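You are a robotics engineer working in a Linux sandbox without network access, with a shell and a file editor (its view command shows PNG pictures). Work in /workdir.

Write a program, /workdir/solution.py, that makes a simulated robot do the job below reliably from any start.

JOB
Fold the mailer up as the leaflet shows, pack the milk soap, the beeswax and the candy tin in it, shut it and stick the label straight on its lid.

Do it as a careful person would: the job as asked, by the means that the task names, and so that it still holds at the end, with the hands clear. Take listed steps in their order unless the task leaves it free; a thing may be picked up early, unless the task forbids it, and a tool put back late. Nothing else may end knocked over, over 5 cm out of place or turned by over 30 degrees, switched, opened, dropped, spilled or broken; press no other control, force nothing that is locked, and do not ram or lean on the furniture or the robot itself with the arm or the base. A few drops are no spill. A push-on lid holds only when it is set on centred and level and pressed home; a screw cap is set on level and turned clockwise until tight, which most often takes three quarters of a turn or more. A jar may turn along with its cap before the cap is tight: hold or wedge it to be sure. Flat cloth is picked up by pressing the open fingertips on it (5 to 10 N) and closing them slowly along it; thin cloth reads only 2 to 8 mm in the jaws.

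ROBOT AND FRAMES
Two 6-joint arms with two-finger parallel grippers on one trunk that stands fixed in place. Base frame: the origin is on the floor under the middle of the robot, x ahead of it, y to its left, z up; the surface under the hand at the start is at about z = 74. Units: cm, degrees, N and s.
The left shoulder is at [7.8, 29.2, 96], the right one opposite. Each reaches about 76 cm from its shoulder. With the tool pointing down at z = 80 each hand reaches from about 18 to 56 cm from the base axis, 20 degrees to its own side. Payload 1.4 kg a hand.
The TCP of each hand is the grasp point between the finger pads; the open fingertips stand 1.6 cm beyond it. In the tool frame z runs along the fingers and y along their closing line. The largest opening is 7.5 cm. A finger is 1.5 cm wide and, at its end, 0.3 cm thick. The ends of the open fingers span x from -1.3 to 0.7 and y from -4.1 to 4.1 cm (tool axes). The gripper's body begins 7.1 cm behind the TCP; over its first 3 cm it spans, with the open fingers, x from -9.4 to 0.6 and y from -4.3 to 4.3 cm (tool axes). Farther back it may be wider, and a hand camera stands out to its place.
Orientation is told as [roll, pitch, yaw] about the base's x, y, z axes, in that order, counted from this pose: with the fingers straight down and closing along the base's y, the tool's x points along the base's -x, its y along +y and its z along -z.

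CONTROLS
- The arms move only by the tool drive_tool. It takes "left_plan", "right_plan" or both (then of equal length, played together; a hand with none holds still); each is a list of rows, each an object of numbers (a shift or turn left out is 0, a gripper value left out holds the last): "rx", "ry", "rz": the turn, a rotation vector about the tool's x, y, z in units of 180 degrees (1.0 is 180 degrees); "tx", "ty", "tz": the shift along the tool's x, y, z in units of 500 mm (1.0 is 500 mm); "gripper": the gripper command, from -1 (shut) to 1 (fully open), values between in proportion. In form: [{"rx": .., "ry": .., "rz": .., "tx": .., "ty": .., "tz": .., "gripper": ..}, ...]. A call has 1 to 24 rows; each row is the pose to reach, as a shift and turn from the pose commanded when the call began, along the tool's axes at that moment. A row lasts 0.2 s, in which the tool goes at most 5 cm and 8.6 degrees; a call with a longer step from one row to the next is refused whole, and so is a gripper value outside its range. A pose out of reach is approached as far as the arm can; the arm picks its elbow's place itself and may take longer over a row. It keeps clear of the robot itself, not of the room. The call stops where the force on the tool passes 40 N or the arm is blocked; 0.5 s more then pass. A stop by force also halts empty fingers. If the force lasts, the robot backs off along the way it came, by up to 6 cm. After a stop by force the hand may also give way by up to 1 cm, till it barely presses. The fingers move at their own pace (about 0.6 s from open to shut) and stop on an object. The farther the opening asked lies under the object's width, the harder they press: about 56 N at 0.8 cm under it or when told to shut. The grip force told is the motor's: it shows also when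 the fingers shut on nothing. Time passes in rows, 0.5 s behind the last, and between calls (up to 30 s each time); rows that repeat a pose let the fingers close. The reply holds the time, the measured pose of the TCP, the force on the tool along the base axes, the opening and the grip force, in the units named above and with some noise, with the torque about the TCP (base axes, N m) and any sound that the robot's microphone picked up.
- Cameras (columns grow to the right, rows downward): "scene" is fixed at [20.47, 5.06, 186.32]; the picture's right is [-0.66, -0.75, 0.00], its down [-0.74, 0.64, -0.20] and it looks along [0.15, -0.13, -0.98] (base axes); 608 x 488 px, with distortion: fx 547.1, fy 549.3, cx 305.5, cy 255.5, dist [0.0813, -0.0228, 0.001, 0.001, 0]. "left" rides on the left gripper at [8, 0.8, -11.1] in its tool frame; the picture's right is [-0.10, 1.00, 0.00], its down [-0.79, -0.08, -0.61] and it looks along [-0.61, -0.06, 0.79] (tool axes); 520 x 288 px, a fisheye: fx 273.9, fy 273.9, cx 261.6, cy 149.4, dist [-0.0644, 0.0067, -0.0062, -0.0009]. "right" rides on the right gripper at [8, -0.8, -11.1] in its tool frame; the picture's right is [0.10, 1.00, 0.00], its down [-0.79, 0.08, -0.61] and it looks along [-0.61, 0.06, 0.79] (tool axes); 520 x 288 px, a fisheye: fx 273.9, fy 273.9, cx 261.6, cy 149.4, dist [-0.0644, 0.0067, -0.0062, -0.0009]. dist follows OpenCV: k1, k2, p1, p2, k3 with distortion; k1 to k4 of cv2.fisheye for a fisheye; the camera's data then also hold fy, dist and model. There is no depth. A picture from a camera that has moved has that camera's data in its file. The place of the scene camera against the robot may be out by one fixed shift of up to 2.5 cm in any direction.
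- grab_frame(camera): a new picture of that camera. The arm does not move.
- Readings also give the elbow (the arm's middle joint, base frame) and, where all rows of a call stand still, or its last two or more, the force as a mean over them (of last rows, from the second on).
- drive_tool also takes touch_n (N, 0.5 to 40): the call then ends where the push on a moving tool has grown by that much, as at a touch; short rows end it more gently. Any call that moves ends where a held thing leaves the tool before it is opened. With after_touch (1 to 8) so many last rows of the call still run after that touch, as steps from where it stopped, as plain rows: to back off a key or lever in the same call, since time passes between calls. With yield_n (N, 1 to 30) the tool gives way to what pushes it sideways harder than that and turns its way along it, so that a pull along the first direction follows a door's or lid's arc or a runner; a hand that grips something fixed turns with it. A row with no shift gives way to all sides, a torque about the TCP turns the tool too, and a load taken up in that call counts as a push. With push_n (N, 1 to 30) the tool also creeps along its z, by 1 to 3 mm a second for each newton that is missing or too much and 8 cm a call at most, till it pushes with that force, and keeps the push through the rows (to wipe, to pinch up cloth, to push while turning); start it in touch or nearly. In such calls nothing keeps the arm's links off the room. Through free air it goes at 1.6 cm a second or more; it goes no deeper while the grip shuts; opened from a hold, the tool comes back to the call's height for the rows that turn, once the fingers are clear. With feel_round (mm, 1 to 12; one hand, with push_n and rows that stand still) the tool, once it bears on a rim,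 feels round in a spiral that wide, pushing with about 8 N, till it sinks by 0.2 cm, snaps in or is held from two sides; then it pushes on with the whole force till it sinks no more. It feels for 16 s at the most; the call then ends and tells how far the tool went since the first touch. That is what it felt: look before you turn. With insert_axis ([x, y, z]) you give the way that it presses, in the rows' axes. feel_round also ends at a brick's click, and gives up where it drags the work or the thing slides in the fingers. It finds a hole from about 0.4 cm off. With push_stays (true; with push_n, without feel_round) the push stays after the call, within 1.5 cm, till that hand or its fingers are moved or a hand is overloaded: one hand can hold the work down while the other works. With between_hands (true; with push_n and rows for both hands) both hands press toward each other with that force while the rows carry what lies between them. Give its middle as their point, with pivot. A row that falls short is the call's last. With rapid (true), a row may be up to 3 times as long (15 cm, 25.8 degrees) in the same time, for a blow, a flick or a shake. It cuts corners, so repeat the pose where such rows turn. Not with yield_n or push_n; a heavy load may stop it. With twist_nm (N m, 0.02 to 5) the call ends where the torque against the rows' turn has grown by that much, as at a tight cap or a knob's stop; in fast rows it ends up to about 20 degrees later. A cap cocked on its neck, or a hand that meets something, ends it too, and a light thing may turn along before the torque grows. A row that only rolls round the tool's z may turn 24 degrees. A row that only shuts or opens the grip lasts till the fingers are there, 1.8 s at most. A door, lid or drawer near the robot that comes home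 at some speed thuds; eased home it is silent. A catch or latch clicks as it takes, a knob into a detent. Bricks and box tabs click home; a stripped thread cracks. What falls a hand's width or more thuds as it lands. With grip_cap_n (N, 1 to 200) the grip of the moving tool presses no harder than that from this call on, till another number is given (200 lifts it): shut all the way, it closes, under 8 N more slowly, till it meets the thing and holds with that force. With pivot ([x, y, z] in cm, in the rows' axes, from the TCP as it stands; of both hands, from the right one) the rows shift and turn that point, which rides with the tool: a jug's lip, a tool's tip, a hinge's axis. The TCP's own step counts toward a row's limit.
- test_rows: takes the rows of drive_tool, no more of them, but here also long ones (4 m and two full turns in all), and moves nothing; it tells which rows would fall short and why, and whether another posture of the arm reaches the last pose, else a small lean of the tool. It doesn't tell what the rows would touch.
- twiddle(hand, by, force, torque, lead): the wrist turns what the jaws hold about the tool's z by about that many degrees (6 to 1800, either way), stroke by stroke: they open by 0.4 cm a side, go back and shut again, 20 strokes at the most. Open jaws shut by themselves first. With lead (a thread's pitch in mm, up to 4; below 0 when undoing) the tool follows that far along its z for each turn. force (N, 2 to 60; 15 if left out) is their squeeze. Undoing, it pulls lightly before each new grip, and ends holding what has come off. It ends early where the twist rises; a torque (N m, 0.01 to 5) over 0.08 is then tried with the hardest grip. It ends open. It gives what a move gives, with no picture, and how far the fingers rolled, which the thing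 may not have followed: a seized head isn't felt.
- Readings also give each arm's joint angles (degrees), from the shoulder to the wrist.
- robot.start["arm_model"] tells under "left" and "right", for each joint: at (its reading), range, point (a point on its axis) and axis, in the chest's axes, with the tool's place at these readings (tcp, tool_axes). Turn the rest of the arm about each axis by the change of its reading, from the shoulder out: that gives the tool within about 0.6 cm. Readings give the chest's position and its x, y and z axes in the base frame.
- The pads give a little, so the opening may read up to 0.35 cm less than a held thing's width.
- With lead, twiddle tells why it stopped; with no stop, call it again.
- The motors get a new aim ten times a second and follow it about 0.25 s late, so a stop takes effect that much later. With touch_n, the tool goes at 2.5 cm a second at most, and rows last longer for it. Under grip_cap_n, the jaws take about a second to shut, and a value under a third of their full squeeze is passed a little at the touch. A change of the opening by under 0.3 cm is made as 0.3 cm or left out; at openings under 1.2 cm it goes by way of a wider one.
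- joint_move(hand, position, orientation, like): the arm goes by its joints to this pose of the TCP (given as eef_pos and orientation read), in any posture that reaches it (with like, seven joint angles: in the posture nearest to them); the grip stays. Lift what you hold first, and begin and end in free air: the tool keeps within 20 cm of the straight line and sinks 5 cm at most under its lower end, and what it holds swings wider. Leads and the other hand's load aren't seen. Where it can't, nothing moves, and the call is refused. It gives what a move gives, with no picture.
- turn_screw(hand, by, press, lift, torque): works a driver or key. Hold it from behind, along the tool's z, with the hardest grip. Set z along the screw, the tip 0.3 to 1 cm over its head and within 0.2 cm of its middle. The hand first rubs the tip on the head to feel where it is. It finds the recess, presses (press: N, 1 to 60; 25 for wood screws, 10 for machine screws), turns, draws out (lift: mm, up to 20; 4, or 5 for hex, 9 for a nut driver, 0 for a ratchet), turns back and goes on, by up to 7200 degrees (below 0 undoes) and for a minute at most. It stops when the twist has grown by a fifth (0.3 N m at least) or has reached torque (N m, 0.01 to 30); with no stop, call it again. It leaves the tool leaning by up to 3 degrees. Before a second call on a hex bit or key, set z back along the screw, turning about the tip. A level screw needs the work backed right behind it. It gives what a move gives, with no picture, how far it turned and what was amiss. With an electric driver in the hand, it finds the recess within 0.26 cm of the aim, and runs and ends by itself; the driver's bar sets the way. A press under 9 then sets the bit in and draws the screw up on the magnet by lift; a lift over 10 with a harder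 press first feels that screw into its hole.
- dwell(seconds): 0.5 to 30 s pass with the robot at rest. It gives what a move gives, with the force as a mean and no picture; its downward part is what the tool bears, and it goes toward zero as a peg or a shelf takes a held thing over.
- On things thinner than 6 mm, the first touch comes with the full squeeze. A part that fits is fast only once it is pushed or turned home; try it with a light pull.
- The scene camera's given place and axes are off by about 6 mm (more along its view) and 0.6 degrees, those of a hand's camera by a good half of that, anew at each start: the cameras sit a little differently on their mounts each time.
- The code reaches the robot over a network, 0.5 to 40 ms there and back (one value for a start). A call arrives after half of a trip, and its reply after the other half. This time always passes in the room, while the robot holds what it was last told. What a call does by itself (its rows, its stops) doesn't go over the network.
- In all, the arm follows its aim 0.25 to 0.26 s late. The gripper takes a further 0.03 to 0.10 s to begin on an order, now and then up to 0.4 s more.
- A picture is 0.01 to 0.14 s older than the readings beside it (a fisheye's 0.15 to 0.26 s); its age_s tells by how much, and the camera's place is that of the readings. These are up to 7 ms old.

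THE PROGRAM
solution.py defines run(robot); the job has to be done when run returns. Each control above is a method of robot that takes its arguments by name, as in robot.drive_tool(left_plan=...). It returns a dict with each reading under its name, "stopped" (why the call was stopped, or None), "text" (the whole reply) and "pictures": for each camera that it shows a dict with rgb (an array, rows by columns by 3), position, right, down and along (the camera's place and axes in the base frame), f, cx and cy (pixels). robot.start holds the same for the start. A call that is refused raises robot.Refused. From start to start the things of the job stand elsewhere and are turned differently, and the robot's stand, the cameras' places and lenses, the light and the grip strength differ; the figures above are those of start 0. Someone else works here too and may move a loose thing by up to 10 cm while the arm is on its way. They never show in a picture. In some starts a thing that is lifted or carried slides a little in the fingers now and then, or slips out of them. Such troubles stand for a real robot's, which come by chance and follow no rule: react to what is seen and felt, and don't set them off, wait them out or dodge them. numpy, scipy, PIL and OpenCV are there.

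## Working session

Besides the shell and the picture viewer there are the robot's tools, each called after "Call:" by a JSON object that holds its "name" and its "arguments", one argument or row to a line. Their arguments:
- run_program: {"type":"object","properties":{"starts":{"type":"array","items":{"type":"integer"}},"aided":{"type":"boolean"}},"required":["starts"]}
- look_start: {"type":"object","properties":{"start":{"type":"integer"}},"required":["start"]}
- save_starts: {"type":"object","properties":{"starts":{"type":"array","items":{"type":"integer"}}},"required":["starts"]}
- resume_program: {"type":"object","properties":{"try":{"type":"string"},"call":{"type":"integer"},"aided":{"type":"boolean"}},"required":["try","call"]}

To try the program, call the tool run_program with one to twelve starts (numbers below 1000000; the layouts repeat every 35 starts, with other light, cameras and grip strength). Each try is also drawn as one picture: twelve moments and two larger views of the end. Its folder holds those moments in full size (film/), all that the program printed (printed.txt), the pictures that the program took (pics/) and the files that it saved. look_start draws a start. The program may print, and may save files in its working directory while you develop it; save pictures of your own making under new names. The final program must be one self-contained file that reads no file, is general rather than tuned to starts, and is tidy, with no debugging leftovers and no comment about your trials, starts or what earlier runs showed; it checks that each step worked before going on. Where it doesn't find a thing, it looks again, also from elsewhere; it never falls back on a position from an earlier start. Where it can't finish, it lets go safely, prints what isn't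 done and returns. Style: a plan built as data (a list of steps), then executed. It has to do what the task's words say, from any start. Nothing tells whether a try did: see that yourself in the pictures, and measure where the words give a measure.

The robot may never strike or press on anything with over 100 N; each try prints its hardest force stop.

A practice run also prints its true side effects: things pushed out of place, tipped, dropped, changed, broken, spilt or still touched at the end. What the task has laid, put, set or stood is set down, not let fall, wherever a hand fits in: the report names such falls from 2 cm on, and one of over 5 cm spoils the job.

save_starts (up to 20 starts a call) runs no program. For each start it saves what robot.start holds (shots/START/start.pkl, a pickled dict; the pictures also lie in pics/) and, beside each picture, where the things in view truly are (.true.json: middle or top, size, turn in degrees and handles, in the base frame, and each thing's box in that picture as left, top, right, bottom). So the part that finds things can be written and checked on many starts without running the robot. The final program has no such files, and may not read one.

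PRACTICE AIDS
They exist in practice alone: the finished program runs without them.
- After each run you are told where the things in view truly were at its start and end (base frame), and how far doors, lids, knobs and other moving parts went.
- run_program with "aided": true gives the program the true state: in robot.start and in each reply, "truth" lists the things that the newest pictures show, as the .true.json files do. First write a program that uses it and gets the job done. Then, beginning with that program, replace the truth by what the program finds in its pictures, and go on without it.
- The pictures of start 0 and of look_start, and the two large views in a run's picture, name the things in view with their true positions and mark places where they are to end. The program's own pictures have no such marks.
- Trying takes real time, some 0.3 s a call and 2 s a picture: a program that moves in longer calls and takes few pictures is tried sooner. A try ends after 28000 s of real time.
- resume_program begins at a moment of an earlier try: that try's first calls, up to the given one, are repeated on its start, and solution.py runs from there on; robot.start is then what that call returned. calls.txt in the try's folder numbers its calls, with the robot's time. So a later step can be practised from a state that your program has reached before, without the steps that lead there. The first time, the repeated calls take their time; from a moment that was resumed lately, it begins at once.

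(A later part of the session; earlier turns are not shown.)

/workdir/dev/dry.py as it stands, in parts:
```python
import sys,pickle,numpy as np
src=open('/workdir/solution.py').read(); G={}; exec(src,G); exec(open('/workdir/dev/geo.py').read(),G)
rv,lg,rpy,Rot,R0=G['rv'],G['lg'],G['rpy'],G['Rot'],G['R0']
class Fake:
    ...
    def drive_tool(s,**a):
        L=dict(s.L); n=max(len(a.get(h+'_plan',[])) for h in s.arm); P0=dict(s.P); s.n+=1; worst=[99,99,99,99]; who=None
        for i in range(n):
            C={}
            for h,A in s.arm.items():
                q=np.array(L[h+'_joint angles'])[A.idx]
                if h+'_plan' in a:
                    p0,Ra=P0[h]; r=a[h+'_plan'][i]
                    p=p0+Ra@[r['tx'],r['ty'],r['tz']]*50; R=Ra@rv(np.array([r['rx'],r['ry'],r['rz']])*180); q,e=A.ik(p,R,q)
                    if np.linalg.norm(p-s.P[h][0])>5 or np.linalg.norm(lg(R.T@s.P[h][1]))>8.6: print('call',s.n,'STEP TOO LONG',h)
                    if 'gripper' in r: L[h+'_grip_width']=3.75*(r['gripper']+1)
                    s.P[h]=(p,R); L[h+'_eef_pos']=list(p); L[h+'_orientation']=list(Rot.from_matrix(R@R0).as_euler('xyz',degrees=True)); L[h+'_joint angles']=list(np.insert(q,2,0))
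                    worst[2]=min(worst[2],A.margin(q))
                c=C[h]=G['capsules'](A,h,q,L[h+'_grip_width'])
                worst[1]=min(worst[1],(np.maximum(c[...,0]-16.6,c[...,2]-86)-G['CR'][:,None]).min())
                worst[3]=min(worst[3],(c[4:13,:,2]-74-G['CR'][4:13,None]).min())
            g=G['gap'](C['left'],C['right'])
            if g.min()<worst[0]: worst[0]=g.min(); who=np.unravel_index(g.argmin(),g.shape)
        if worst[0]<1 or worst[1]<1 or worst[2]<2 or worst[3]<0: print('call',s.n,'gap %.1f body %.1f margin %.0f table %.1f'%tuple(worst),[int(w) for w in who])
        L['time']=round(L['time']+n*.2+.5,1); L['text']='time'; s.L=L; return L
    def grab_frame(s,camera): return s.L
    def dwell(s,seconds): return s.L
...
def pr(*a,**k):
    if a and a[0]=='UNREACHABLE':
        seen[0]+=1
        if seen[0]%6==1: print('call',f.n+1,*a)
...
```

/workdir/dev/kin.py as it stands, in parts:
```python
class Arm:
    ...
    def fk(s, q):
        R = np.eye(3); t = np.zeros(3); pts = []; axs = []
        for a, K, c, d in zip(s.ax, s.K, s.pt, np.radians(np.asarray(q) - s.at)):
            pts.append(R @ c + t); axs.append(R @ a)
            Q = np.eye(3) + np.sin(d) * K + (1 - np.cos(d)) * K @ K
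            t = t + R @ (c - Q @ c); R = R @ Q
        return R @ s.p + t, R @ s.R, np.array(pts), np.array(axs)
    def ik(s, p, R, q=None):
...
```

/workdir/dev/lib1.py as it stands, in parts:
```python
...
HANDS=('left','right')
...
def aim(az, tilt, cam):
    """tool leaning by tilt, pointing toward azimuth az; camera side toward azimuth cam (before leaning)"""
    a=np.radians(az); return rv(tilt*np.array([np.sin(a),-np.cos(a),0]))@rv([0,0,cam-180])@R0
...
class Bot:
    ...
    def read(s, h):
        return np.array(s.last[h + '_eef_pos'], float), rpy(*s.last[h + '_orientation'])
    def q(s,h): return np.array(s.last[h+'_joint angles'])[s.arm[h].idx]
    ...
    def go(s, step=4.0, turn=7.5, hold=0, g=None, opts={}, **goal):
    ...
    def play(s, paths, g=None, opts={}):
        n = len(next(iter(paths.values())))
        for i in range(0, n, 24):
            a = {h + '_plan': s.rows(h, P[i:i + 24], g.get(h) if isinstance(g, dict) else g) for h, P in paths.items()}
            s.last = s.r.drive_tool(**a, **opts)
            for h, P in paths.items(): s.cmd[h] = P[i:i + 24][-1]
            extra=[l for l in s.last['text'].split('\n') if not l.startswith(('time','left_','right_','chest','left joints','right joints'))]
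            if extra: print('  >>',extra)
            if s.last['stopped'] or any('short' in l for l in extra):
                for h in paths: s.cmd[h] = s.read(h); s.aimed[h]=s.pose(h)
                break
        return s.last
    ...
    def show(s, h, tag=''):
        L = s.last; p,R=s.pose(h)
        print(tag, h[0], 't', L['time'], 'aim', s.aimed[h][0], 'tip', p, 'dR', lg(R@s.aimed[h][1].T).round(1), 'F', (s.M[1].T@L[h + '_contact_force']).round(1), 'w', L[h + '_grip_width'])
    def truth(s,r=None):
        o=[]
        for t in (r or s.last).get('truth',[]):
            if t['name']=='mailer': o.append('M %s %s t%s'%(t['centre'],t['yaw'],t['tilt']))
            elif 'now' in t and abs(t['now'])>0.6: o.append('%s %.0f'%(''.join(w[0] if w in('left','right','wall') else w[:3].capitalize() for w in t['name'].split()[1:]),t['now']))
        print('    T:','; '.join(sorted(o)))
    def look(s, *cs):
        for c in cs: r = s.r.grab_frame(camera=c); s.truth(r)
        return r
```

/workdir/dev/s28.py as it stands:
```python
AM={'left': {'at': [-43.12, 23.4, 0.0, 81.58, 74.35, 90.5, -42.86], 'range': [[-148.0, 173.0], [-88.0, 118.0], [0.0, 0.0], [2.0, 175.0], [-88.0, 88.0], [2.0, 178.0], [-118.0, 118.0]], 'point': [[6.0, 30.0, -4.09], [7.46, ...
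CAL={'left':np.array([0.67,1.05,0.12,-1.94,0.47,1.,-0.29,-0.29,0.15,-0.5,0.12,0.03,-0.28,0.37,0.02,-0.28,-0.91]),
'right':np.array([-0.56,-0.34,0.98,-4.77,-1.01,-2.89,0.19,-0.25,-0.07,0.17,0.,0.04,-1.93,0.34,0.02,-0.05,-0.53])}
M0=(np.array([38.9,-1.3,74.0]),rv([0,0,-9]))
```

```bash
cd /workdir/dev; cat > card.py <<'E'
# panels of the blank: name -> (parent, hinge point, hinge axis, polygon), all in the flat mailer frame
def _panels():
    P={'base':(None,None,None,[(-5.65,-9.33),(5.65,-9.33),(5.65,9.33),(-5.65,9.33)]),
       'front':('base',(-5.65,0),(0,1),[(-12.1,-9.1),(-5.65,-9.1),(-5.65,9.1),(-12.1,9.1)]),
       'back':('base',(5.65,0),(0,-1),[(5.65,-9.1),(12.13,-9.1),(12.13,9.1),(5.65,9.1)]),
       'lid':('back',(12.13,0),(0,-1),[(12.13,-8.3),(23.12,-8.2),(23.12,8.2),(12.13,8.3)]),
       'tuck':('lid',(23.12,0),(0,-1),[(23.12,-7.75),(27,-7.75),(28.45,-7.2),(29,-5.8),(29,5.8),(28.45,7.2),(27,7.75),(23.12,7.75)])}
    ear=[(5.95,9.0),(11.8,9.0),(11.8,11.9),(10.45,14.3),(6.3,14.3),(5.95,13.95)]
    for n,s in (('L',1),('R',-1)):
        m=lambda pts,k=1:[(x*k,y*s) for x,y in pts]
        P['fe'+n]=('front',(0,9.0*s),(s,0),m(ear,-1)); P['be'+n]=('back',(0,9.0*s),(s,0),m(ear))
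        P['out'+n]=('base',(0,9.33*s),(s,0),m([(-5.75,9.33),(5.75,9.33),(5.75,15.83),(-5.75,15.83)]))
        P['top'+n]=('out'+n,(0,15.83*s),(s,0),m([(-5.35,15.83),(5.35,15.83),(5.35,16.52),(-5.35,16.52)]))
        P['in'+n]=('top'+n,(0,16.52*s),(s,0),m([(-5.35,16.52),(5.35,16.52),(5.15,22.8),(4.15,22.8),(4.1,23.05),(1.9,23.05),(1.85,22.8),(-1.85,22.8),(-1.9,23.05),(-4.1,23.05),(-4.15,22.8),(-5.15,22.8)]))
        P['wing'+n]=('lid',(0,8.2*s),(s,0),m([(12.45,8.2),(22.4,8.2),(20.5,13.85),(17.2,13.85),(15.6,13.0),(14.2,11.75),(13.0,10.1)]))
    return P
PANELS=_panels()
def placed(ang):
    T={}
    for n,(par,c,a,_) in PANELS.items():
        if par is None: T[n]=(np.eye(3),np.array([0,0,.14])); continue
        R,t=T[par]; Q=rv(np.array([*a,0.])*ang.get(n,0)); c=np.array([*c,0.]); T[n]=(R@Q,t+R@(c-Q@c))
    return T
def on(ang,n,x,y,z=0):
    R,t=placed(ang)[n]; return R@[x,y,z]+t
TN={'front wall':'front','back wall':'back','lid':'lid','tuck flap':'tuck'}
for s,k in (('left','L'),('right','R')):
    for a,b_ in (('front ear','fe'),('back ear','be'),('outer wall','out'),('wall top','top'),('inner wall','in'),('lid wing','wing')): TN[s+' '+a]=b_+k
E
cat > viz.py <<'E'
def draw(caps,ang,M,sc=7,title=''):
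    """caps: hand->capsules in base frame; three views in the mailer frame"""
    c,Q=M; T=placed(ang); ims=[]
    for (u,v,w,W,H,o) in (([0,-1,0],[-1,0,0],[0,0,1],60,56,(30,33)),([0,-1,0],[0,0,-1],[-1,0,0],60,36,(30,34)),([1,0,0],[0,0,-1],[0,-1,0],56,36,(23,34))):
        im=np.full((H*sc,W*sc,3),255,np.uint8); pr=lambda P:np.round((np.stack([P@u,P@v],-1)+o)*sc).astype(np.int32); items=[]
        for n,(_,_,_,pl) in PANELS.items():
            R,t=T[n]; P=np.c_[np.array(pl),np.zeros(len(pl))]@R.T+t; items.append((P.mean(0)@w,'p',P,None))
        for h,C in caps.items():
            C=(C-c)@Q
            for k,(s,r) in enumerate(zip(C,CR)): items.append((s.mean(0)@w,h,s,r))
        if v[2]: cv2.line(im,(0,o[1]*sc),(W*sc,o[1]*sc),(0,160,0),1)
        for d,k,P,r in sorted(items,key=lambda i:i[0]):
            p=pr(P); lay=im.copy()
            if k=='p': cv2.fillPoly(lay,[p],(120,180,225)); im=cv2.addWeighted(im,.5,lay,.5,0); cv2.polylines(im,[p],True,(0,50,120),1,cv2.LINE_AA)
            else: cv2.line(lay,tuple(p[0].tolist()),tuple(p[1].tolist()),(200,90,0) if k=='left' else (60,60,200),max(1,int(2*r*sc))); im=cv2.addWeighted(im,.6,lay,.4,0)
        ims.append(im)
    Hm=max(i.shape[0] for i in ims); o=np.hstack([np.pad(i,((0,Hm-i.shape[0]),(0,2),(0,0)),constant_values=200) for i in ims]); cv2.putText(o,title,(4,14),0,.5,(0,0,0),1)
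    return o
E
python3 - <<'E'
s=open('/workdir/dev/dry.py').read()
s=s.replace("exec(open('/workdir/dev/geo.py').read(),G)","[exec(open('/workdir/dev/'+n+'.py').read(),G) for n in ('geo','card','viz')]; IMS=[]; SHOW=[int(a) for a in sys.argv[2:]]")
s=s.replace("        L['time']=round","        if s.n in SHOW: IMS.append(G['draw'](C,G.get('ANG',{}),G['M0'],title=str(s.n)))\n        L['time']=round")
s+="\nif IMS: G['cv2'].imwrite('/workdir/dev/v.jpg',np.vstack(IMS))\n"
open('/workdir/dev/dry.py','w').write(s)
E
python3 dry.py 28 5 13 | tail -1
```

```text
dry ok, unreachable rows 1 time 25.8 calls 14
```

View /workdir/dev/v.jpg

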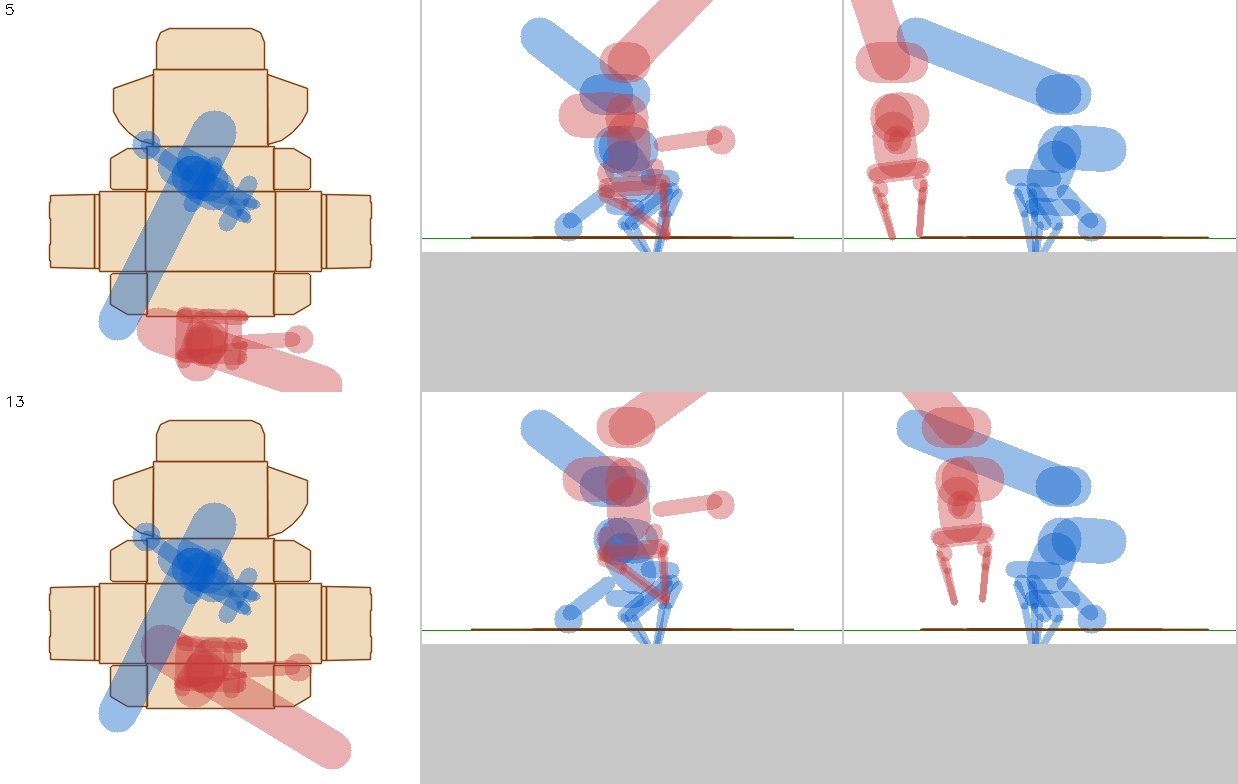

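```bash
cd /workdir/dev; cat > e8.py <<'E'
def run(robot):
    b=Bot(robot,CAL,M0); b.look('scene')
    RL=aim(-80,40,100); RR=aim(0,8,-90); y=-3.5
    b.go(left=([4,y+4,12],RL),right=([-14,y-8,12],RR),g={'left':-1,'right':0})
    b.go(left=([4,y,1],RL)); b.go(step=1,left=([4,y,-4.5],RL)); b.show('left')
    def P(x,z,R=None):
        R=RR if R is None else R
        off=R@[0,1.9,0]; off*=np.sign(off[0]); return (np.array([x,y,z])+off,R)
    b.go(right=P(-13.3,3)); b.go(right=P(-13.3,-0.2)); b.show('right')
    b.go(step=0.7,right=P(-9.6,0)); b.show('right'); b.truth()
    b.go(step=0.5,right=[P(-9.6,1.5)]); b.show('right'); b.truth()
    b.go(step=0.5,right=[P(-9,3.5)]); b.show('right'); b.truth(); b.look('right')
    for x,z in ((-8.5,3.5),(-7.3,3.5),(-5.8,3.5),(-4.5,4)):
        b.go(step=0.7,right=P(x,z),hold=2); b.show('right'); b.truth()
        b.go(step=1.5,right=P(x-2,z),hold=2); b.truth()
    b.last=robot.dwell(seconds=10); b.truth()
    b.look('right','scene')
E
for c in 100 140 180 200; do sed -i "s/RL=aim(-80,40,[0-9]*)/RL=aim(-80,40,$c)/" e8.py; cat lib1.py kin.py s28.py e8.py > ../solution.py; echo $c; python3 dry.py 28 13 | tail -8; done
```

```text
100
call 10 gap -3.4 body 8.7 margin 44 table -1.7 [12, 10]
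call 11 gap -5.0 body 9.3 margin 43 table -1.7 [12, 10]
call 12 gap -4.4 body 9.8 margin 44 table -1.7 [12, 10]
call 13 gap -5.1 body 10.4 margin 42 table -1.7 [12, 10]
call 14 gap -5.1 body 11.3 margin 43 table -1.7 [12, 10]
call 15 gap -5.0 body 11.9 margin 40 table -1.7 [12, 10]
call 16 gap -4.8 body 12.5 margin 41 table -1.7 [12, 10]
dry ok, unreachable rows 0 time 25.0 calls 16
140
call 10 gap -1.6 body 8.7 margin 44 table -0.6 [12, 10]
call 11 gap -2.9 body 9.3 margin 43 table -0.6 [12, 10]
call 12 gap -2.4 body 9.8 margin 44 table -0.6 [12, 10]
call 13 gap -3.6 body 10.4 margin 42 table -0.6 [12, 10]
call 14 gap -3.2 body 11.3 margin 43 table -0.6 [12, 10]
call 15 gap -3.6 body 11.9 margin 40 table -0.6 [12, 10]
call 16 gap -3.5 body 12.5 margin 41 table -0.6 [12, 10]
dry ok, unreachable rows 0 time 25.0 calls 16
180
call 10 gap 0.0 body 8.7 margin 44 table 0.1 [12, 10]
call 11 gap -1.0 body 9.3 margin 43 table 0.1 [12, 10]
call 12 gap -0.6 body 9.8 margin 44 table 0.1 [12, 10]
call 13 gap -1.3 body 10.4 margin 42 table 0.1 [12, 10]
call 14 gap -1.1 body 11.3 margin 43 table 0.1 [12, 10]
call 15 gap -1.3 body 11.9 margin 40 table 0.1 [12, 10]
call 16 gap -1.3 body 12.5 margin 41 table 0.1 [12, 10]
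dry ok, unreachable rows 0 time 25.0 calls 16
200
call 10 gap 0.6 body 8.7 margin 44 table -1.0 [12, 10]
call 11 gap -0.1 body 9.3 margin 43 table -1.0 [12, 10]
call 12 gap 0.2 body 9.8 margin 44 table -1.0 [12, 10]
call 13 gap -0.3 body 10.4 margin 42 table -1.0 [12, 10]
call 14 gap -0.2 body 11.3 margin 43 table -1.0 [12, 10]
call 15 gap -0.2 body 11.9 margin 40 table -1.0 [12, 10]
call 16 gap -0.2 body 12.5 margin 41 table -1.0 [12, 10]
dry ok, unreachable rows 0 time 25.0 calls 16
```

```bash
cd /workdir/dev; cat > e8.py <<'E'
def run(robot):
    b=Bot(robot,CAL,M0); b.look('scene')
    RL=aim(-90,25,90); RR=aim(0,8,-90); y=-5.5; yh=6.5
    b.go(left=([0,yh,12],RL),right=([-14,y-8,12],RR),g={'left':1,'right':0})
    b.go(left=([0,yh,1],RL)); b.go(step=1,left=([0,yh,-5],RL)); b.show('left')
    def P(x,z,R=None):
        R=RR if R is None else R
        off=R@[0,1.9,0]; off*=np.sign(off[0]); return (np.array([x,y,z])+off,R)
    b.go(right=P(-13.3,3)); b.go(right=P(-13.3,-0.2)); b.show('right')
    b.go(step=0.7,right=P(-10.3,0)); b.show('right'); b.truth()
    b.go(step=0.5,right=[P(-10.3,1.5)]); b.show('right'); b.truth()
    b.go(step=0.5,right=[P(-9.3,3.5)]); b.show('right'); b.truth(); b.look('right')
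    for x,z in ((-8.5,3.5),(-7.3,3.5),(-5.8,3.5),(-4.5,4)):
        b.go(step=0.7,right=P(x,z),hold=2); b.show('right'); b.truth()
        b.go(step=1.5,right=P(x-2,z),hold=2); b.truth()
    b.last=robot.dwell(seconds=10); b.truth()
    b.look('right','scene')
E
cat lib1.py kin.py s28.py e8.py > ../solution.py; python3 dry.py 28 13 | tail -14
```

```text
call 6 gap -0.2 body 6.2 margin 53 table 1.6 [16, 2]
call 7 gap -0.3 body 8.5 margin 51 table 1.6 [11, 10]
call 8 gap -1.1 body 8.7 margin 47 table 1.6 [11, 10]
call 9 gap -1.6 body 9.9 margin 46 table 1.6 [11, 10]
call 10 gap -1.0 body 8.3 margin 47 table 1.6 [11, 10]
call 11 gap -2.1 body 9.0 margin 45 table 1.6 [11, 10]
call 12 gap -1.7 body 9.5 margin 46 table 1.6 [11, 10]
call 13 gap -2.1 body 10.1 margin 45 table 1.6 [11, 10]
call 14 gap -2.2 body 11.0 margin 45 table 1.6 [11, 10]
call 15 gap -2.1 body 11.6 margin 43 table 1.6 [11, 10]
call 16 gap -2.0 body 12.2 margin 43 table 1.6 [11, 10]
dry ok, unreachable rows 0 time 24.6 calls 16
```

View /workdir/dev/v.jpg

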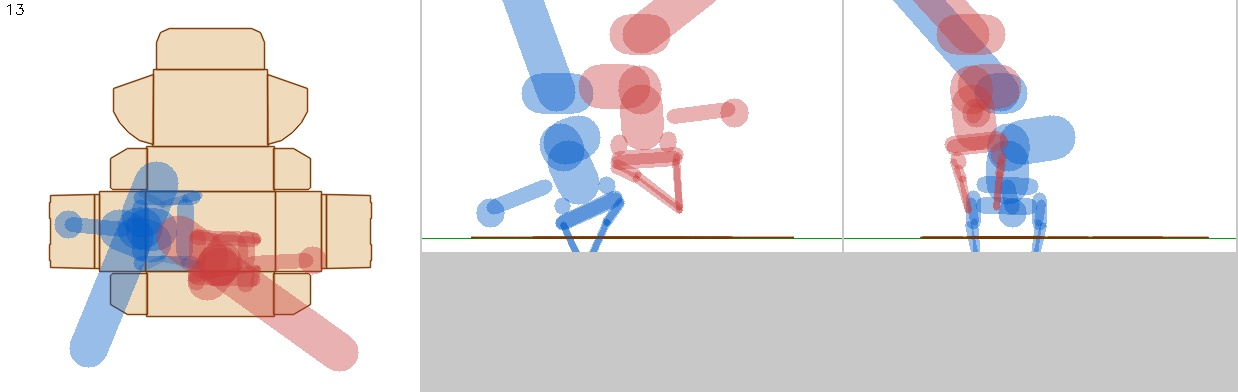

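```bash
cd /workdir/dev; sed -i 's/RL=aim(-90,25,90)/RL=aim(-90,38,90)/; s/y=-5.5; yh=6.5/y=-6; yh=6.5/' e8.py; cat lib1.py kin.py s28.py e8.py > ../solution.py; python3 dry.py 28 13 | tail -4
```

```text
call 14 gap 2.5 body 10.9 margin 46 table -1.7 [11, 10]
call 15 gap 2.5 body 11.5 margin 43 table -1.7 [11, 10]
call 16 gap 2.7 body 12.2 margin 44 table -1.7 [11, 10]
dry ok, unreachable rows 0 time 24.6 calls 16
```

Call:
{"name": "run_program", "arguments": {
  "starts": [28],
  "aided": true
}}

```text
start 28: the program ran to its end; ended at 36 s after 21 calls; force stops 0; side effects: order box is still touched; picture: runs/013_start28/film.png
truly, at the start (base frame, cm): mailer middle [38.9, -1.3, 74.1], turned -99.0 degrees; milk soap middle [42.3, 24.6, 75.0], turned -20.0 degrees; mailer inside top [39.3, -1.3, 74.3], turned -99.0 degrees; beeswax middle [56.7, 21.8, 74.8], turned -180.0 degrees; candy tin middle [59.3, 37.0, 74.9], turned -98.0 degrees; label middle [55.8, -31.3, 81.5], turned -74.0 degrees; mailer right inner wall middle [35.9, -20.8, 74.1], turned to 0.0 degrees (shut 90.0, open 0.0); mailer right wall top middle [36.5, -17.3, 74.1], turned to 0.0 degrees (shut 90.0, open 0.0); mailer right outer wall middle [37.0, -13.7, 74.1], turned to -0.0 degrees (shut 90.0, open 0.0); label feeder middle [59.4, -30.2, 77.7], turned -74.0 degrees; mailer right front ear middle [28.5, -11.3, 74.1], turned to -0.0 degrees (shut 90.0, open 0.0); mailer right back ear middle [45.8, -14.0, 74.1], turned to 0.0 degrees (shut 90.0, open 0.0)
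truly, at the end (base frame, cm): mailer middle [39.7, -2.7, 74.1], turned -98.0 degrees; milk soap middle [42.3, 24.6, 75.0], turned -20.0 degrees; mailer inside top [40.1, -2.7, 74.3], turned -98.0 degrees; beeswax middle [56.7, 21.8, 74.8], turned -180.0 degrees; candy tin middle [59.3, 37.0, 74.9], turned -98.0 degrees; label middle [55.8, -31.3, 81.5], turned -74.0 degrees; mailer left outer wall middle [41.5, 9.8, 74.1], turned to 0.0 degrees (shut 90.0, open 0.0); mailer front wall middle [30.9, -1.4, 74.2], turned to 0.0 degrees (shut 90.0, open 0.0); mailer left wall top middle [42.0, 13.4, 74.2], turned to -0.0 degrees (shut 90.0, open 0.0); mailer right front ear middle [29.4, -12.8, 74.2], turned to 0.0 degrees (shut 90.0, open 0.0); mailer left back ear middle [50.0, 7.5, 74.2], turned to 0.0 degrees (shut 90.0, open 0.0); mailer left front ear middle [32.6, 10.0, 74.2], turned to 0.0 degrees (shut 90.0, open 0.0); mailer right outer wall middle [37.9, -15.1, 74.2], turned to 0.1 degrees (shut 90.0, open 0.0); mailer back wall middle [48.5, -3.9, 74.1], turned to -0.0 degrees (shut 90.0, open 0.0); mailer left inner wall middle [42.5, 16.9, 74.2], turned to -0.0 degrees (shut 90.0, open 0.0); mailer right wall top middle [37.4, -18.7, 74.2], turned to 0.0 degrees (shut 90.0, open 0.0)
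truly, parts that move: mailer right inner wall turns from 90 (shut) to 0 (open) degrees: 0 at the start, 0 to 0 on the way, 0 at the end; mailer right wall top turns from 90 (shut) to 0 (open) degrees: 0 at the start, 0 to 0 on the way, 0 at the end; mailer right outer wall turns from 90 (shut) to 0 (open) degrees: -0 at the start, -0 to 0.1 on the way, 0.1 at the end; mailer right front ear turns from 90 (shut) to 0 (open) degrees: -0 at the start, -0 to -0 on the way, 0 at the end; mailer right back ear turns from 90 (shut) to 0 (open) degrees: 0 at the start, 0 to 0 on the way, 0 at the end; mailer left outer wall turns from 90 (shut) to 0 (open) degrees: -0 at the start, -0 to -0 on the way, 0 at the end; mailer left wall top turns from 90 (shut) to 0 (open) degrees: 0 at the start, 0 to 0 on the way, -0 at the end; mailer left front ear turns from 90 (shut) to 0 (open) degrees: -0 at the start, -0 to -0 on the way, 0 at the end
    T: M [38.9, -1.3, 74.1] -99.0 t0
 l t 6.2 aim [ 0.   6.5 -5. ] tip [1.36 5.67 0.33] dR [-5.5 -0.2  1.4] F [-5.6 10.  25.9] w 7.5
 r t 8.3 aim [-11.42  -6.     0.06] tip [-11.32  -5.54   0.5 ] dR [ 0.8  0.3 -0.1] F [0.1 0.5 0.4] w 3.81
 r t 9.8 aim [-8.42 -6.    0.26] tip [-9.15 -6.17  0.33] dR [-0.3  0.8 -0. ] F [-3.8 -2.6  1.3] w 3.81
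    T: M [39.7, -2.6, 74.1] -98.0 t0
 r t 10.9 aim [-8.42 -6.    1.76] tip [-9.06 -6.18  1.12] dR [-0.6  1.  -0.1] F [ 0.3  1.3 -1.7] w 3.81
    T: M [39.7, -2.6, 74.1] -98.0 t0
 r t 12.5 aim [-7.42 -6.    3.76] tip [-8.1  -6.18  3.08] dR [-0.5  0.9 -0. ] F [ 0.1  0.6 -1. ] w 3.81
    T: M [39.7, -2.6, 74.1] -98.0 t0
    T: M [39.7, -2.6, 74.1] -98.0 t0
 r t 13.8 aim [-6.62 -6.    3.76] tip [-7.08 -5.94  3.49] dR [ 0.1  0.4 -0.1] F [-0.6 -1.   0.1] w 3.81
    T: M [39.7, -2.6, 74.1] -98.0 t0
    T: M [39.7, -2.6, 74.1] -98.0 t0
 r t 17.1 aim [-5.42 -6.    3.76] tip [-5.69 -5.94  3.86] dR [ 0.5 -0.1 -0.2] F [-2.1 -1.1  0.7] w 3.81
    T: M [39.7, -2.6, 74.1] -98.0 t0
    T: M [39.7, -2.6, 74.1] -98.0 t0
 r t 20.5 aim [-3.92 -6.    3.76] tip [-4.2  -5.84  4.02] dR [ 0.6 -0.3 -0.2] F [-2.4 -2.2  1. ] w 3.81
    T: M [39.7, -2.6, 74.1] -98.0 t0
    T: M [39.7, -2.6, 74.1] -98.0 t0
 r t 23.8 aim [-2.62 -6.    4.26] tip [-2.8  -5.89  4.41] dR [ 0.5 -0.4 -0.2] F [-2.1 -1.6 -0.5] w 3.81
    T: M [39.7, -2.6, 74.1] -98.0 t0
    T: M [39.7, -2.6, 74.1] -98.0 t0
    T: M [39.7, -2.7, 74.1] -98.0 t0
    T: M [39.7, -2.7, 74.1] -98.0 t0
    T: M [39.7, -2.7, 74.1] -98.0 t0
```

```bash
cd /workdir/dev; cat > e9.py <<'E'
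def run(robot):
    b=Bot(robot,CAL,M0); log=[]
    def rec():
        for h in HANDS:
            A=b.arm[h]; qc,_=A.ik(*b.cmd[h],b.q(h)); qm,_=A.ik(*b.read(h),b.q(h)); log.append((h,qc,qm,b.last[h+'_contact_force'],b.last[h+'_torque'],b.q(h)))
    for RL,RR in ((aim(-90,30,90),aim(90,30,-90)),(aim(0,20,180),aim(0,20,180)),(aim(0,25,90),aim(0,25,-90))):
        b.go(left=([0,26,8],RL),right=([-5,-27,8],RR),g=-1,hold=2); rec()
        for d in ([0,0,1],[0,0,-2],[0,0,-4],[1.5,0,-4],[0,1.5,-4],[-1.5,0,-4],[0,-1.5,-4],[0,0,-4],[0,0,3]):
            b.go(step=1.5,left=(np.add([-6,20,0],d),RL),right=(np.add([-6,-20,0],d),RR),hold=2); rec()
    pickle.dump(log,open('log.pkl','wb'))
E
sed -i 's/\[-6,20,0\]/[-9,22,0]/; s/\[-6,-20,0\]/[-9,-22,0]/; s/\[0,26,8\]/[-9,22,8]/; s/\[-5,-27,8\]/[-9,-22,8]/' e9.py
cat lib1.py kin.py s28.py e9.py > ../solution.py; python3 dry.py 28 | tail -4
```

```text
call 21 gap 21.1 body -0.4 margin 26 table 11.4 [10, 10]
call 27 gap 20.6 body 0.2 margin 18 table 2.1 [10, 10]
call 28 gap 20.7 body 0.9 margin 17 table 2.0 [10, 10]
dry ok, unreachable rows 0 time 48.2 calls 30
```

Call:
{"name": "run_program", "arguments": {
  "starts": [28],
  "aided": true
}}

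```text
start 28: the program ran to its end; ended at 40 s after 30 calls; force stops 15, the hardest at 68 N; side effects: none; picture: runs/014_start28/film.png
truly, at the start (base frame, cm): mailer middle [38.9, -1.3, 74.1], turned -99.0 degrees; milk soap middle [42.3, 24.6, 75.0], turned -20.0 degrees; mailer inside top [39.3, -1.3, 74.3], turned -99.0 degrees; beeswax middle [56.7, 21.8, 74.8], turned -180.0 degrees; candy tin middle [59.3, 37.0, 74.9], turned -98.0 degrees; label middle [55.8, -31.3, 81.5], turned -74.0 degrees; mailer right inner wall middle [35.9, -20.8, 74.1], turned to 0.0 degrees (shut 90.0, open 0.0); mailer right wall top middle [36.5, -17.3, 74.1], turned to 0.0 degrees (shut 90.0, open 0.0); mailer right outer wall middle [37.0, -13.7, 74.1], turned to -0.0 degrees (shut 90.0, open 0.0); label feeder middle [59.4, -30.2, 77.7], turned -74.0 degrees; mailer right front ear middle [28.5, -11.3, 74.1], turned to -0.0 degrees (shut 90.0, open 0.0); mailer right back ear middle [45.8, -14.0, 74.1], turned to 0.0 degrees (shut 90.0, open 0.0)
truly, at the end (base frame, cm): mailer middle [38.9, -1.3, 74.1], turned -99.0 degrees; milk soap middle [42.3, 24.6, 75.0], turned -20.0 degrees; mailer inside top [39.3, -1.3, 74.3], turned -99.0 degrees; beeswax middle [56.7, 21.8, 74.8], turned -180.0 degrees; candy tin middle [59.3, 37.0, 74.9], turned -98.0 degrees; label middle [55.8, -31.3, 81.5], turned -74.0 degrees; mailer right inner wall middle [35.9, -20.8, 74.1], turned to 0.0 degrees (shut 90.0, open 0.0); mailer right front ear middle [28.5, -11.3, 74.1], turned to -0.0 degrees (shut 90.0, open 0.0); mailer left inner wall middle [41.8, 18.2, 74.1], turned to 0.0 degrees (shut 90.0, open 0.0); mailer left front ear middle [32.0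, 11.4, 74.1], turned to -0.0 degrees (shut 90.0, open 0.0); mailer right wall top middle [36.5, -17.3, 74.1], turned to 0.0 degrees (shut 90.0, open 0.0); mailer left wall top middle [41.3, 14.7, 74.1], turned to 0.0 degrees (shut 90.0, open 0.0); mailer right outer wall middle [37.0, -13.7, 74.1], turned to -0.0 degrees (shut 90.0, open 0.0); mailer left outer wall middle [40.8, 11.2, 74.1], turned to -0.0 degrees (shut 90.0, open 0.0); mailer right back ear middle [45.8, -14.0, 74.1], turned to 0.0 degrees (shut 90.0, open 0.0); mailer left back ear middle [49.3, 8.8, 74.1], turned to 0.0 degrees (shut 90.0, open 0.0)
truly, parts that move: mailer right inner wall turns from 90 (shut) to 0 (open) degrees: 0 at the start, 0 to 0 on the way, 0 at the end; mailer right wall top turns from 90 (shut) to 0 (open) degrees: 0 at the start, 0 to 0 on the way, 0 at the end; mailer right outer wall turns from 90 (shut) to 0 (open) degrees: -0 at the start, -0 to -0 on the way, -0 at the end; mailer right front ear turns from 90 (shut) to 0 (open) degrees: -0 at the start, -0 to -0 on the way, -0 at the end; mailer right back ear turns from 90 (shut) to 0 (open) degrees: 0 at the start, 0 to 0 on the way, 0 at the end; mailer left inner wall turns from 90 (shut) to 0 (open) degrees: 0 at the start, 0 to 0 on the way, 0 at the end; mailer left wall top turns from 90 (shut) to 0 (open) degrees: 0 at the start, 0 to 0 on the way, 0 at the end; mailer left front ear turns from 90 (shut) to 0 (open) degrees: -0 at the start, -0 to -0 on the way, -0 at the end
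 far as the arm can: row 1 (row 1: the arm would meet the robot's body; short by 1.4 cm and 0.0 degrees)", 'stops so far: 7, the hardest at 66 N']
  >> ["right hand out of reach, approached as far as the arm can: row 1 (row 1: the arm would meet the robot's body; short by 1.3 cm and 0.0 degrees)", 'stops so far: 7, the hardest at 66 N']
  >> ["right hand out of reach, approached as far as the arm can: row 1 (row 1: the arm would meet the robot's body; short by 1.4 cm and 0.0 degrees)", 'stops so far: 8, the hardest at 66 N', 'stopped in row 2 (left hand): the force on the tool passed its limit at 44 N (the readings are from after the stop); the commanded pose is now the measured one']
  >> ["right hand out of reach, approached as far as the arm can: row 2 (row 2: the arm would meet the robot's body; short by 0.6 cm and 1.0 degrees)", 'stops so far: 8, the hardest at 66 N']
  >> ['stops so far: 8, the hardest at 66 N']
  >> ['stops so far: 8, the hardest at 66 N']
  >> ['stops so far: 9, the hardest at 66 N', 'stopped in row 3 (right hand): the force on the tool passed its limit at 44 N (the readings are from after the stop); the commanded pose is now the measured one']
  >> ['stops so far: 10, the hardest at 68 N', 'stopped in row 3 (right hand): the force on the tool passed its limit at 68 N (the readings are from after the stop); the commanded pose is now the measured one']
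  >> ['stops so far: 11, the hardest at 68 N', 'stopped in row 3 (right hand): the force on the tool passed its limit at 60 N (the readings are from after the stop); the commanded pose is now the measured one']
  >> ['stops so far: 12, the hardest at 68 N', 'stopped in row 3 (right hand): the force on the tool passed its limit at 52 N (the readings are from after the stop); the commanded pose is now the measured one']
  >> ['stops so far: 13, the hardest at 68 N', 'stopped in row 3 (left hand): the force on the tool passed its limit at 57 N (the readings are from after the stop); the commanded pose is now the measured one']
  >> ['stops so far: 14, the hardest at 68 N', 'stopped in row 3 (right hand): the force on the tool passed its limit at 59 N (the readings are from after the stop); the commanded pose is now the measured one']
  >> ['stops so far: 15, the hardest at 68 N', 'stopped in row 3 (right hand): the force on the tool passed its limit at 60 N (the readings are from after the stop); the commanded pose is now the measured one']
  >> ['stops so far: 15, the hardest at 68 N']
```

```bash
cd /workdir/dev; cat > kfit.py <<'E'
exec(open('lib1.py').read()); exec(open('kin.py').read()); exec(open('s28.py').read())
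log=pickle.load(open('../runs/014_start28/log.pkl','rb'))
for H in HANDS:
    A=Arm(AM[H]); X=[];Y=[]
    for h,qc,qm,F,T,q in log:
        if h!=H: continue
        p,R,pts,ax=A.fk(qm); tau=np.cross(ax,(p-pts)/100)@np.array(F)+ax@np.array(T)
        if np.abs(qc-qm).max()>.05: print(h[0],(qm-qc).round(1),tau.round(2),np.array(F)); X.append(np.radians(qm-qc)); Y.append(tau)
    X=np.array(X);Y=np.array(Y)
    print([np.polyfit(X[:,j],Y[:,j],1).round(2) for j in range(6)])
E
python3 kfit.py
```

```text
l [-0.4 -0.3 -0.  -0.   0.4 -0.1] [ 0.04 -0.15  0.    0.11 -0.05  0.01] [-0.4  0.   0.8]
l [-0.1 -0.7  0.  -0.   0.3  0. ] [ 0.34 -0.28 -0.25 -0.02 -0.19 -0.01] [ 0.2 -1.2  1. ]
l [-0.3  0.8  0.6 -1.6 -0.3 -0.2] [-0.1   0.12  0.12  0.04  0.01  0.04] [-0.1  0.3 -0.3]
l [ 0.1  0.3  1.1 -1.8  0.1 -0.7] [-0.05  0.17  0.03 -0.13  0.05 -0.03] [ 0.5  0.1 -1.1]
l [-0.1  0.7 -1.2 -0.1  0.1  0.7] [ 0.3  -0.2  -0.65 -0.38 -0.15 -0.03] [ 1.1 -1.5 -0.1]
l [-0.2 -0.5 -0.9  0.7  0.2  0.3] [ 0.11 -0.06  0.15  0.1  -0.03  0.02] [-0.8 -0.2  0.8]
l [-0.7  0.9  0.5 -1.5 -1.7 -0. ] [-0.26  0.18  0.07 -0.01  0.12 -0.02] [ 0.7  0.8 -1. ]
[array([29.93,  0.18]), array([10.16, -0.06]), array([10.75, -0.08]), array([ 1.09, -0.03]), array([-6.17, -0.05]), array([-0.15, -0.  ])]
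r [-0.2 -0.1 -0.  -0.1  0.6  0.3] [ 0.07  0.12  0.28  0.17 -0.03  0.05] [-0.6  0.2 -0.1]
r [ 0.  -0.1 -0.1 -0.2  0.5  0.3] [-0.   -0.3  -0.27 -0.04 -0.04 -0.01] [0.2 0.  1.4]
r [-0.2  1.3  0.8 -3.5  0.3 -0.5] [ 0.13  0.15  0.09 -0.04 -0.06 -0.01] [ 0.   0.6 -1. ]
r [ 0.3 -0.5  1.5 -2.9  1.2 -0.9] [-0.25  0.3   0.64  0.24  0.14 -0.03] [-0.7 -1.4 -1.1]
r [-0.2  0.7 -0.5  0.1 -0.7  0.4] [ 0.03 -0.09 -0.33 -0.25 -0.03  0.01] [ 0.8  0.5 -0.4]
r [ 0.3 -0.1 -0.2  0.9 -0.6  0.5] [ 0.13 -0.25 -0.2  -0.05  0.   -0.01] [-0.3  0.5  1.2]
r [ 0.2  0.9  0.3 -1.6 -0.9  0.5] [ 0.29  0.38  0.41  0.08 -0.35  0.1 ] [-1.4  0.9 -1.9]
[array([-5.86,  0.06]), array([5.33, 0.02]), array([24.22, -0.02]), array([-2.25, -0.03]), array([ 6.8 , -0.06]), array([2.75, 0.01])]
```

```bash
cd /workdir/dev; cat > e9.py <<'E'
def run(robot):
    b=Bot(robot,CAL,M0); log=[]
    def rec():
        for h in HANDS:
            A=b.arm[h]; qc,_=A.ik(*b.cmd[h],b.q(h)); qm,_=A.ik(*b.read(h),b.q(h)); log.append((h,qc,qm,b.last[h+'_contact_force'],b.last[h+'_torque'],b.q(h)))
    PL=np.array([-2,29,0]); PR=np.array([0,-28,0])
    PL=np.array([-10,22,0]); 
    for RL,RR,D in ((aim(-90,30,90),aim(90,30,-90),3),(aim(0,5,180),aim(0,20,180),1.2),(aim(0,25,90),aim(0,25,-90),1.5)):
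        b.go(left=(PL+[0,0,8],RL),right=(PR+[0,0,8],RR),g=-1,hold=2); rec()
        b.go(left=(PL+[0,0,1.5],RL),right=(PR+[0,0,1.5],RR),g=-1,hold=2); rec()
        for d in ([0,0,-D/2],[0,0,-D],[1.2,0,-D],[0,1.2,-D],[-1.2,0,-D],[0,-1.2,-D],[0,0,-D],[0,0,2]):
            b.go(step=.4,left=(PL+d,RL),right=(PR+d,RR),hold=2); rec()
    pickle.dump(log,open('log.pkl','wb'))
E
sed -i "s/if extra: print('  >>',extra)/extra=[l for l in extra if not l.startswith('stops so far')]\n            if extra: print('  >>',extra)/" lib1.py
cat lib1.py kin.py s28.py e9.py > ../solution.py; python3 dry.py 28 | tail -4
```

```text
dry ok, unreachable rows 0 time 60.4 calls 30
```

Call:
{"name": "run_program", "arguments": {
  "starts": [28],
  "aided": true
}}

```text
start 28: the program ran to its end; ended at 61 s after 30 calls; force stops 1, the hardest at 42 N; side effects: none; picture: runs/015_start28/film.png
truly, at the start (base frame, cm): mailer middle [38.9, -1.3, 74.1], turned -99.0 degrees; milk soap middle [42.3, 24.6, 75.0], turned -20.0 degrees; mailer inside top [39.3, -1.3, 74.3], turned -99.0 degrees; beeswax middle [56.7, 21.8, 74.8], turned -180.0 degrees; candy tin middle [59.3, 37.0, 74.9], turned -98.0 degrees; label middle [55.8, -31.3, 81.5], turned -74.0 degrees; mailer right inner wall middle [35.9, -20.8, 74.1], turned to 0.0 degrees (shut 90.0, open 0.0); mailer right wall top middle [36.5, -17.3, 74.1], turned to 0.0 degrees (shut 90.0, open 0.0); mailer right outer wall middle [37.0, -13.7, 74.1], turned to -0.0 degrees (shut 90.0, open 0.0); label feeder middle [59.4, -30.2, 77.7], turned -74.0 degrees; mailer right front ear middle [28.5, -11.3, 74.1], turned to -0.0 degrees (shut 90.0, open 0.0); mailer right back ear middle [45.8, -14.0, 74.1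], turned to 0.0 degrees (shut 90.0, open 0.0)
truly, at the end (base frame, cm): mailer middle [38.9, -1.3, 74.1], turned -99.0 degrees; milk soap middle [42.3, 24.6, 75.0], turned -20.0 degrees; mailer inside top [39.3, -1.3, 74.3], turned -99.0 degrees; beeswax middle [56.7, 21.8, 74.8], turned -180.0 degrees; candy tin middle [59.3, 37.0, 74.9], turned -98.0 degrees; label middle [55.8, -31.3, 81.5], turned -74.0 degrees; mailer right inner wall middle [35.9, -20.8, 74.1], turned to 0.0 degrees (shut 90.0, open 0.0); mailer left front ear middle [32.0, 11.4, 74.1], turned to -0.0 degrees (shut 90.0, open 0.0); mailer left inner wall middle [41.8, 18.2, 74.1], turned to 0.0 degrees (shut 90.0, open 0.0); mailer right wall top middle [36.5, -17.3, 74.1], turned to 0.0 degrees (shut 90.0, open 0.0); mailer left wall top middle [41.3, 14.7, 74.1], turned to 0.0 degrees (shut 90.0, open 0.0); mailer left outer wall middle [40.8, 11.2, 74.1], turned to -0.0 degrees (shut 90.0, open 0.0); mailer right outer wall middle [37.0, -13.7, 74.1], turned to -0.0 degrees (shut 90.0, open 0.0); mailer right front ear middle [28.5, -11.3, 74.1], turned to -0.0 degrees (shut 90.0, open 0.0); mailer right back ear middle [45.8, -14.0, 74.1], turned to 0.0 degrees (shut 90.0, open 0.0); mailer front wall middle [30.1, 0.1, 74.1], turned to 0.0 degrees (shut 90.0, open 0.0)
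truly, parts that move: mailer right inner wall turns from 90 (shut) to 0 (open) degrees: 0 at the start, 0 to 0 on the way, 0 at the end; mailer right wall top turns from 90 (shut) to 0 (open) degrees: 0 at the start, 0 to 0 on the way, 0 at the end; mailer right outer wall turns from 90 (shut) to 0 (open) degrees: -0 at the start, -0 to -0 on the way, -0 at the end; mailer right front ear turns from 90 (shut) to 0 (open) degrees: -0 at the start, -0 to -0 on the way, -0 at the end; mailer right back ear turns from 90 (shut) to 0 (open) degrees: 0 at the start, 0 to 0 on the way, 0 at the end; mailer left inner wall turns from 90 (shut) to 0 (open) degrees: 0 at the start, 0 to 0 on the way, 0 at the end; mailer left front ear turns from 90 (shut) to 0 (open) degrees: -0 at the start, -0 to -0 on the way, -0 at the end; mailer left wall top turns from 90 (shut) to 0 (open) degrees: 0 at the start, 0 to 0 on the way, 0 at the end
  >> ['stopped in row 4 (left hand): the force on the tool passed its limit at 42 N (the readings are from after the stop); the commanded pose is now the measured one']
```

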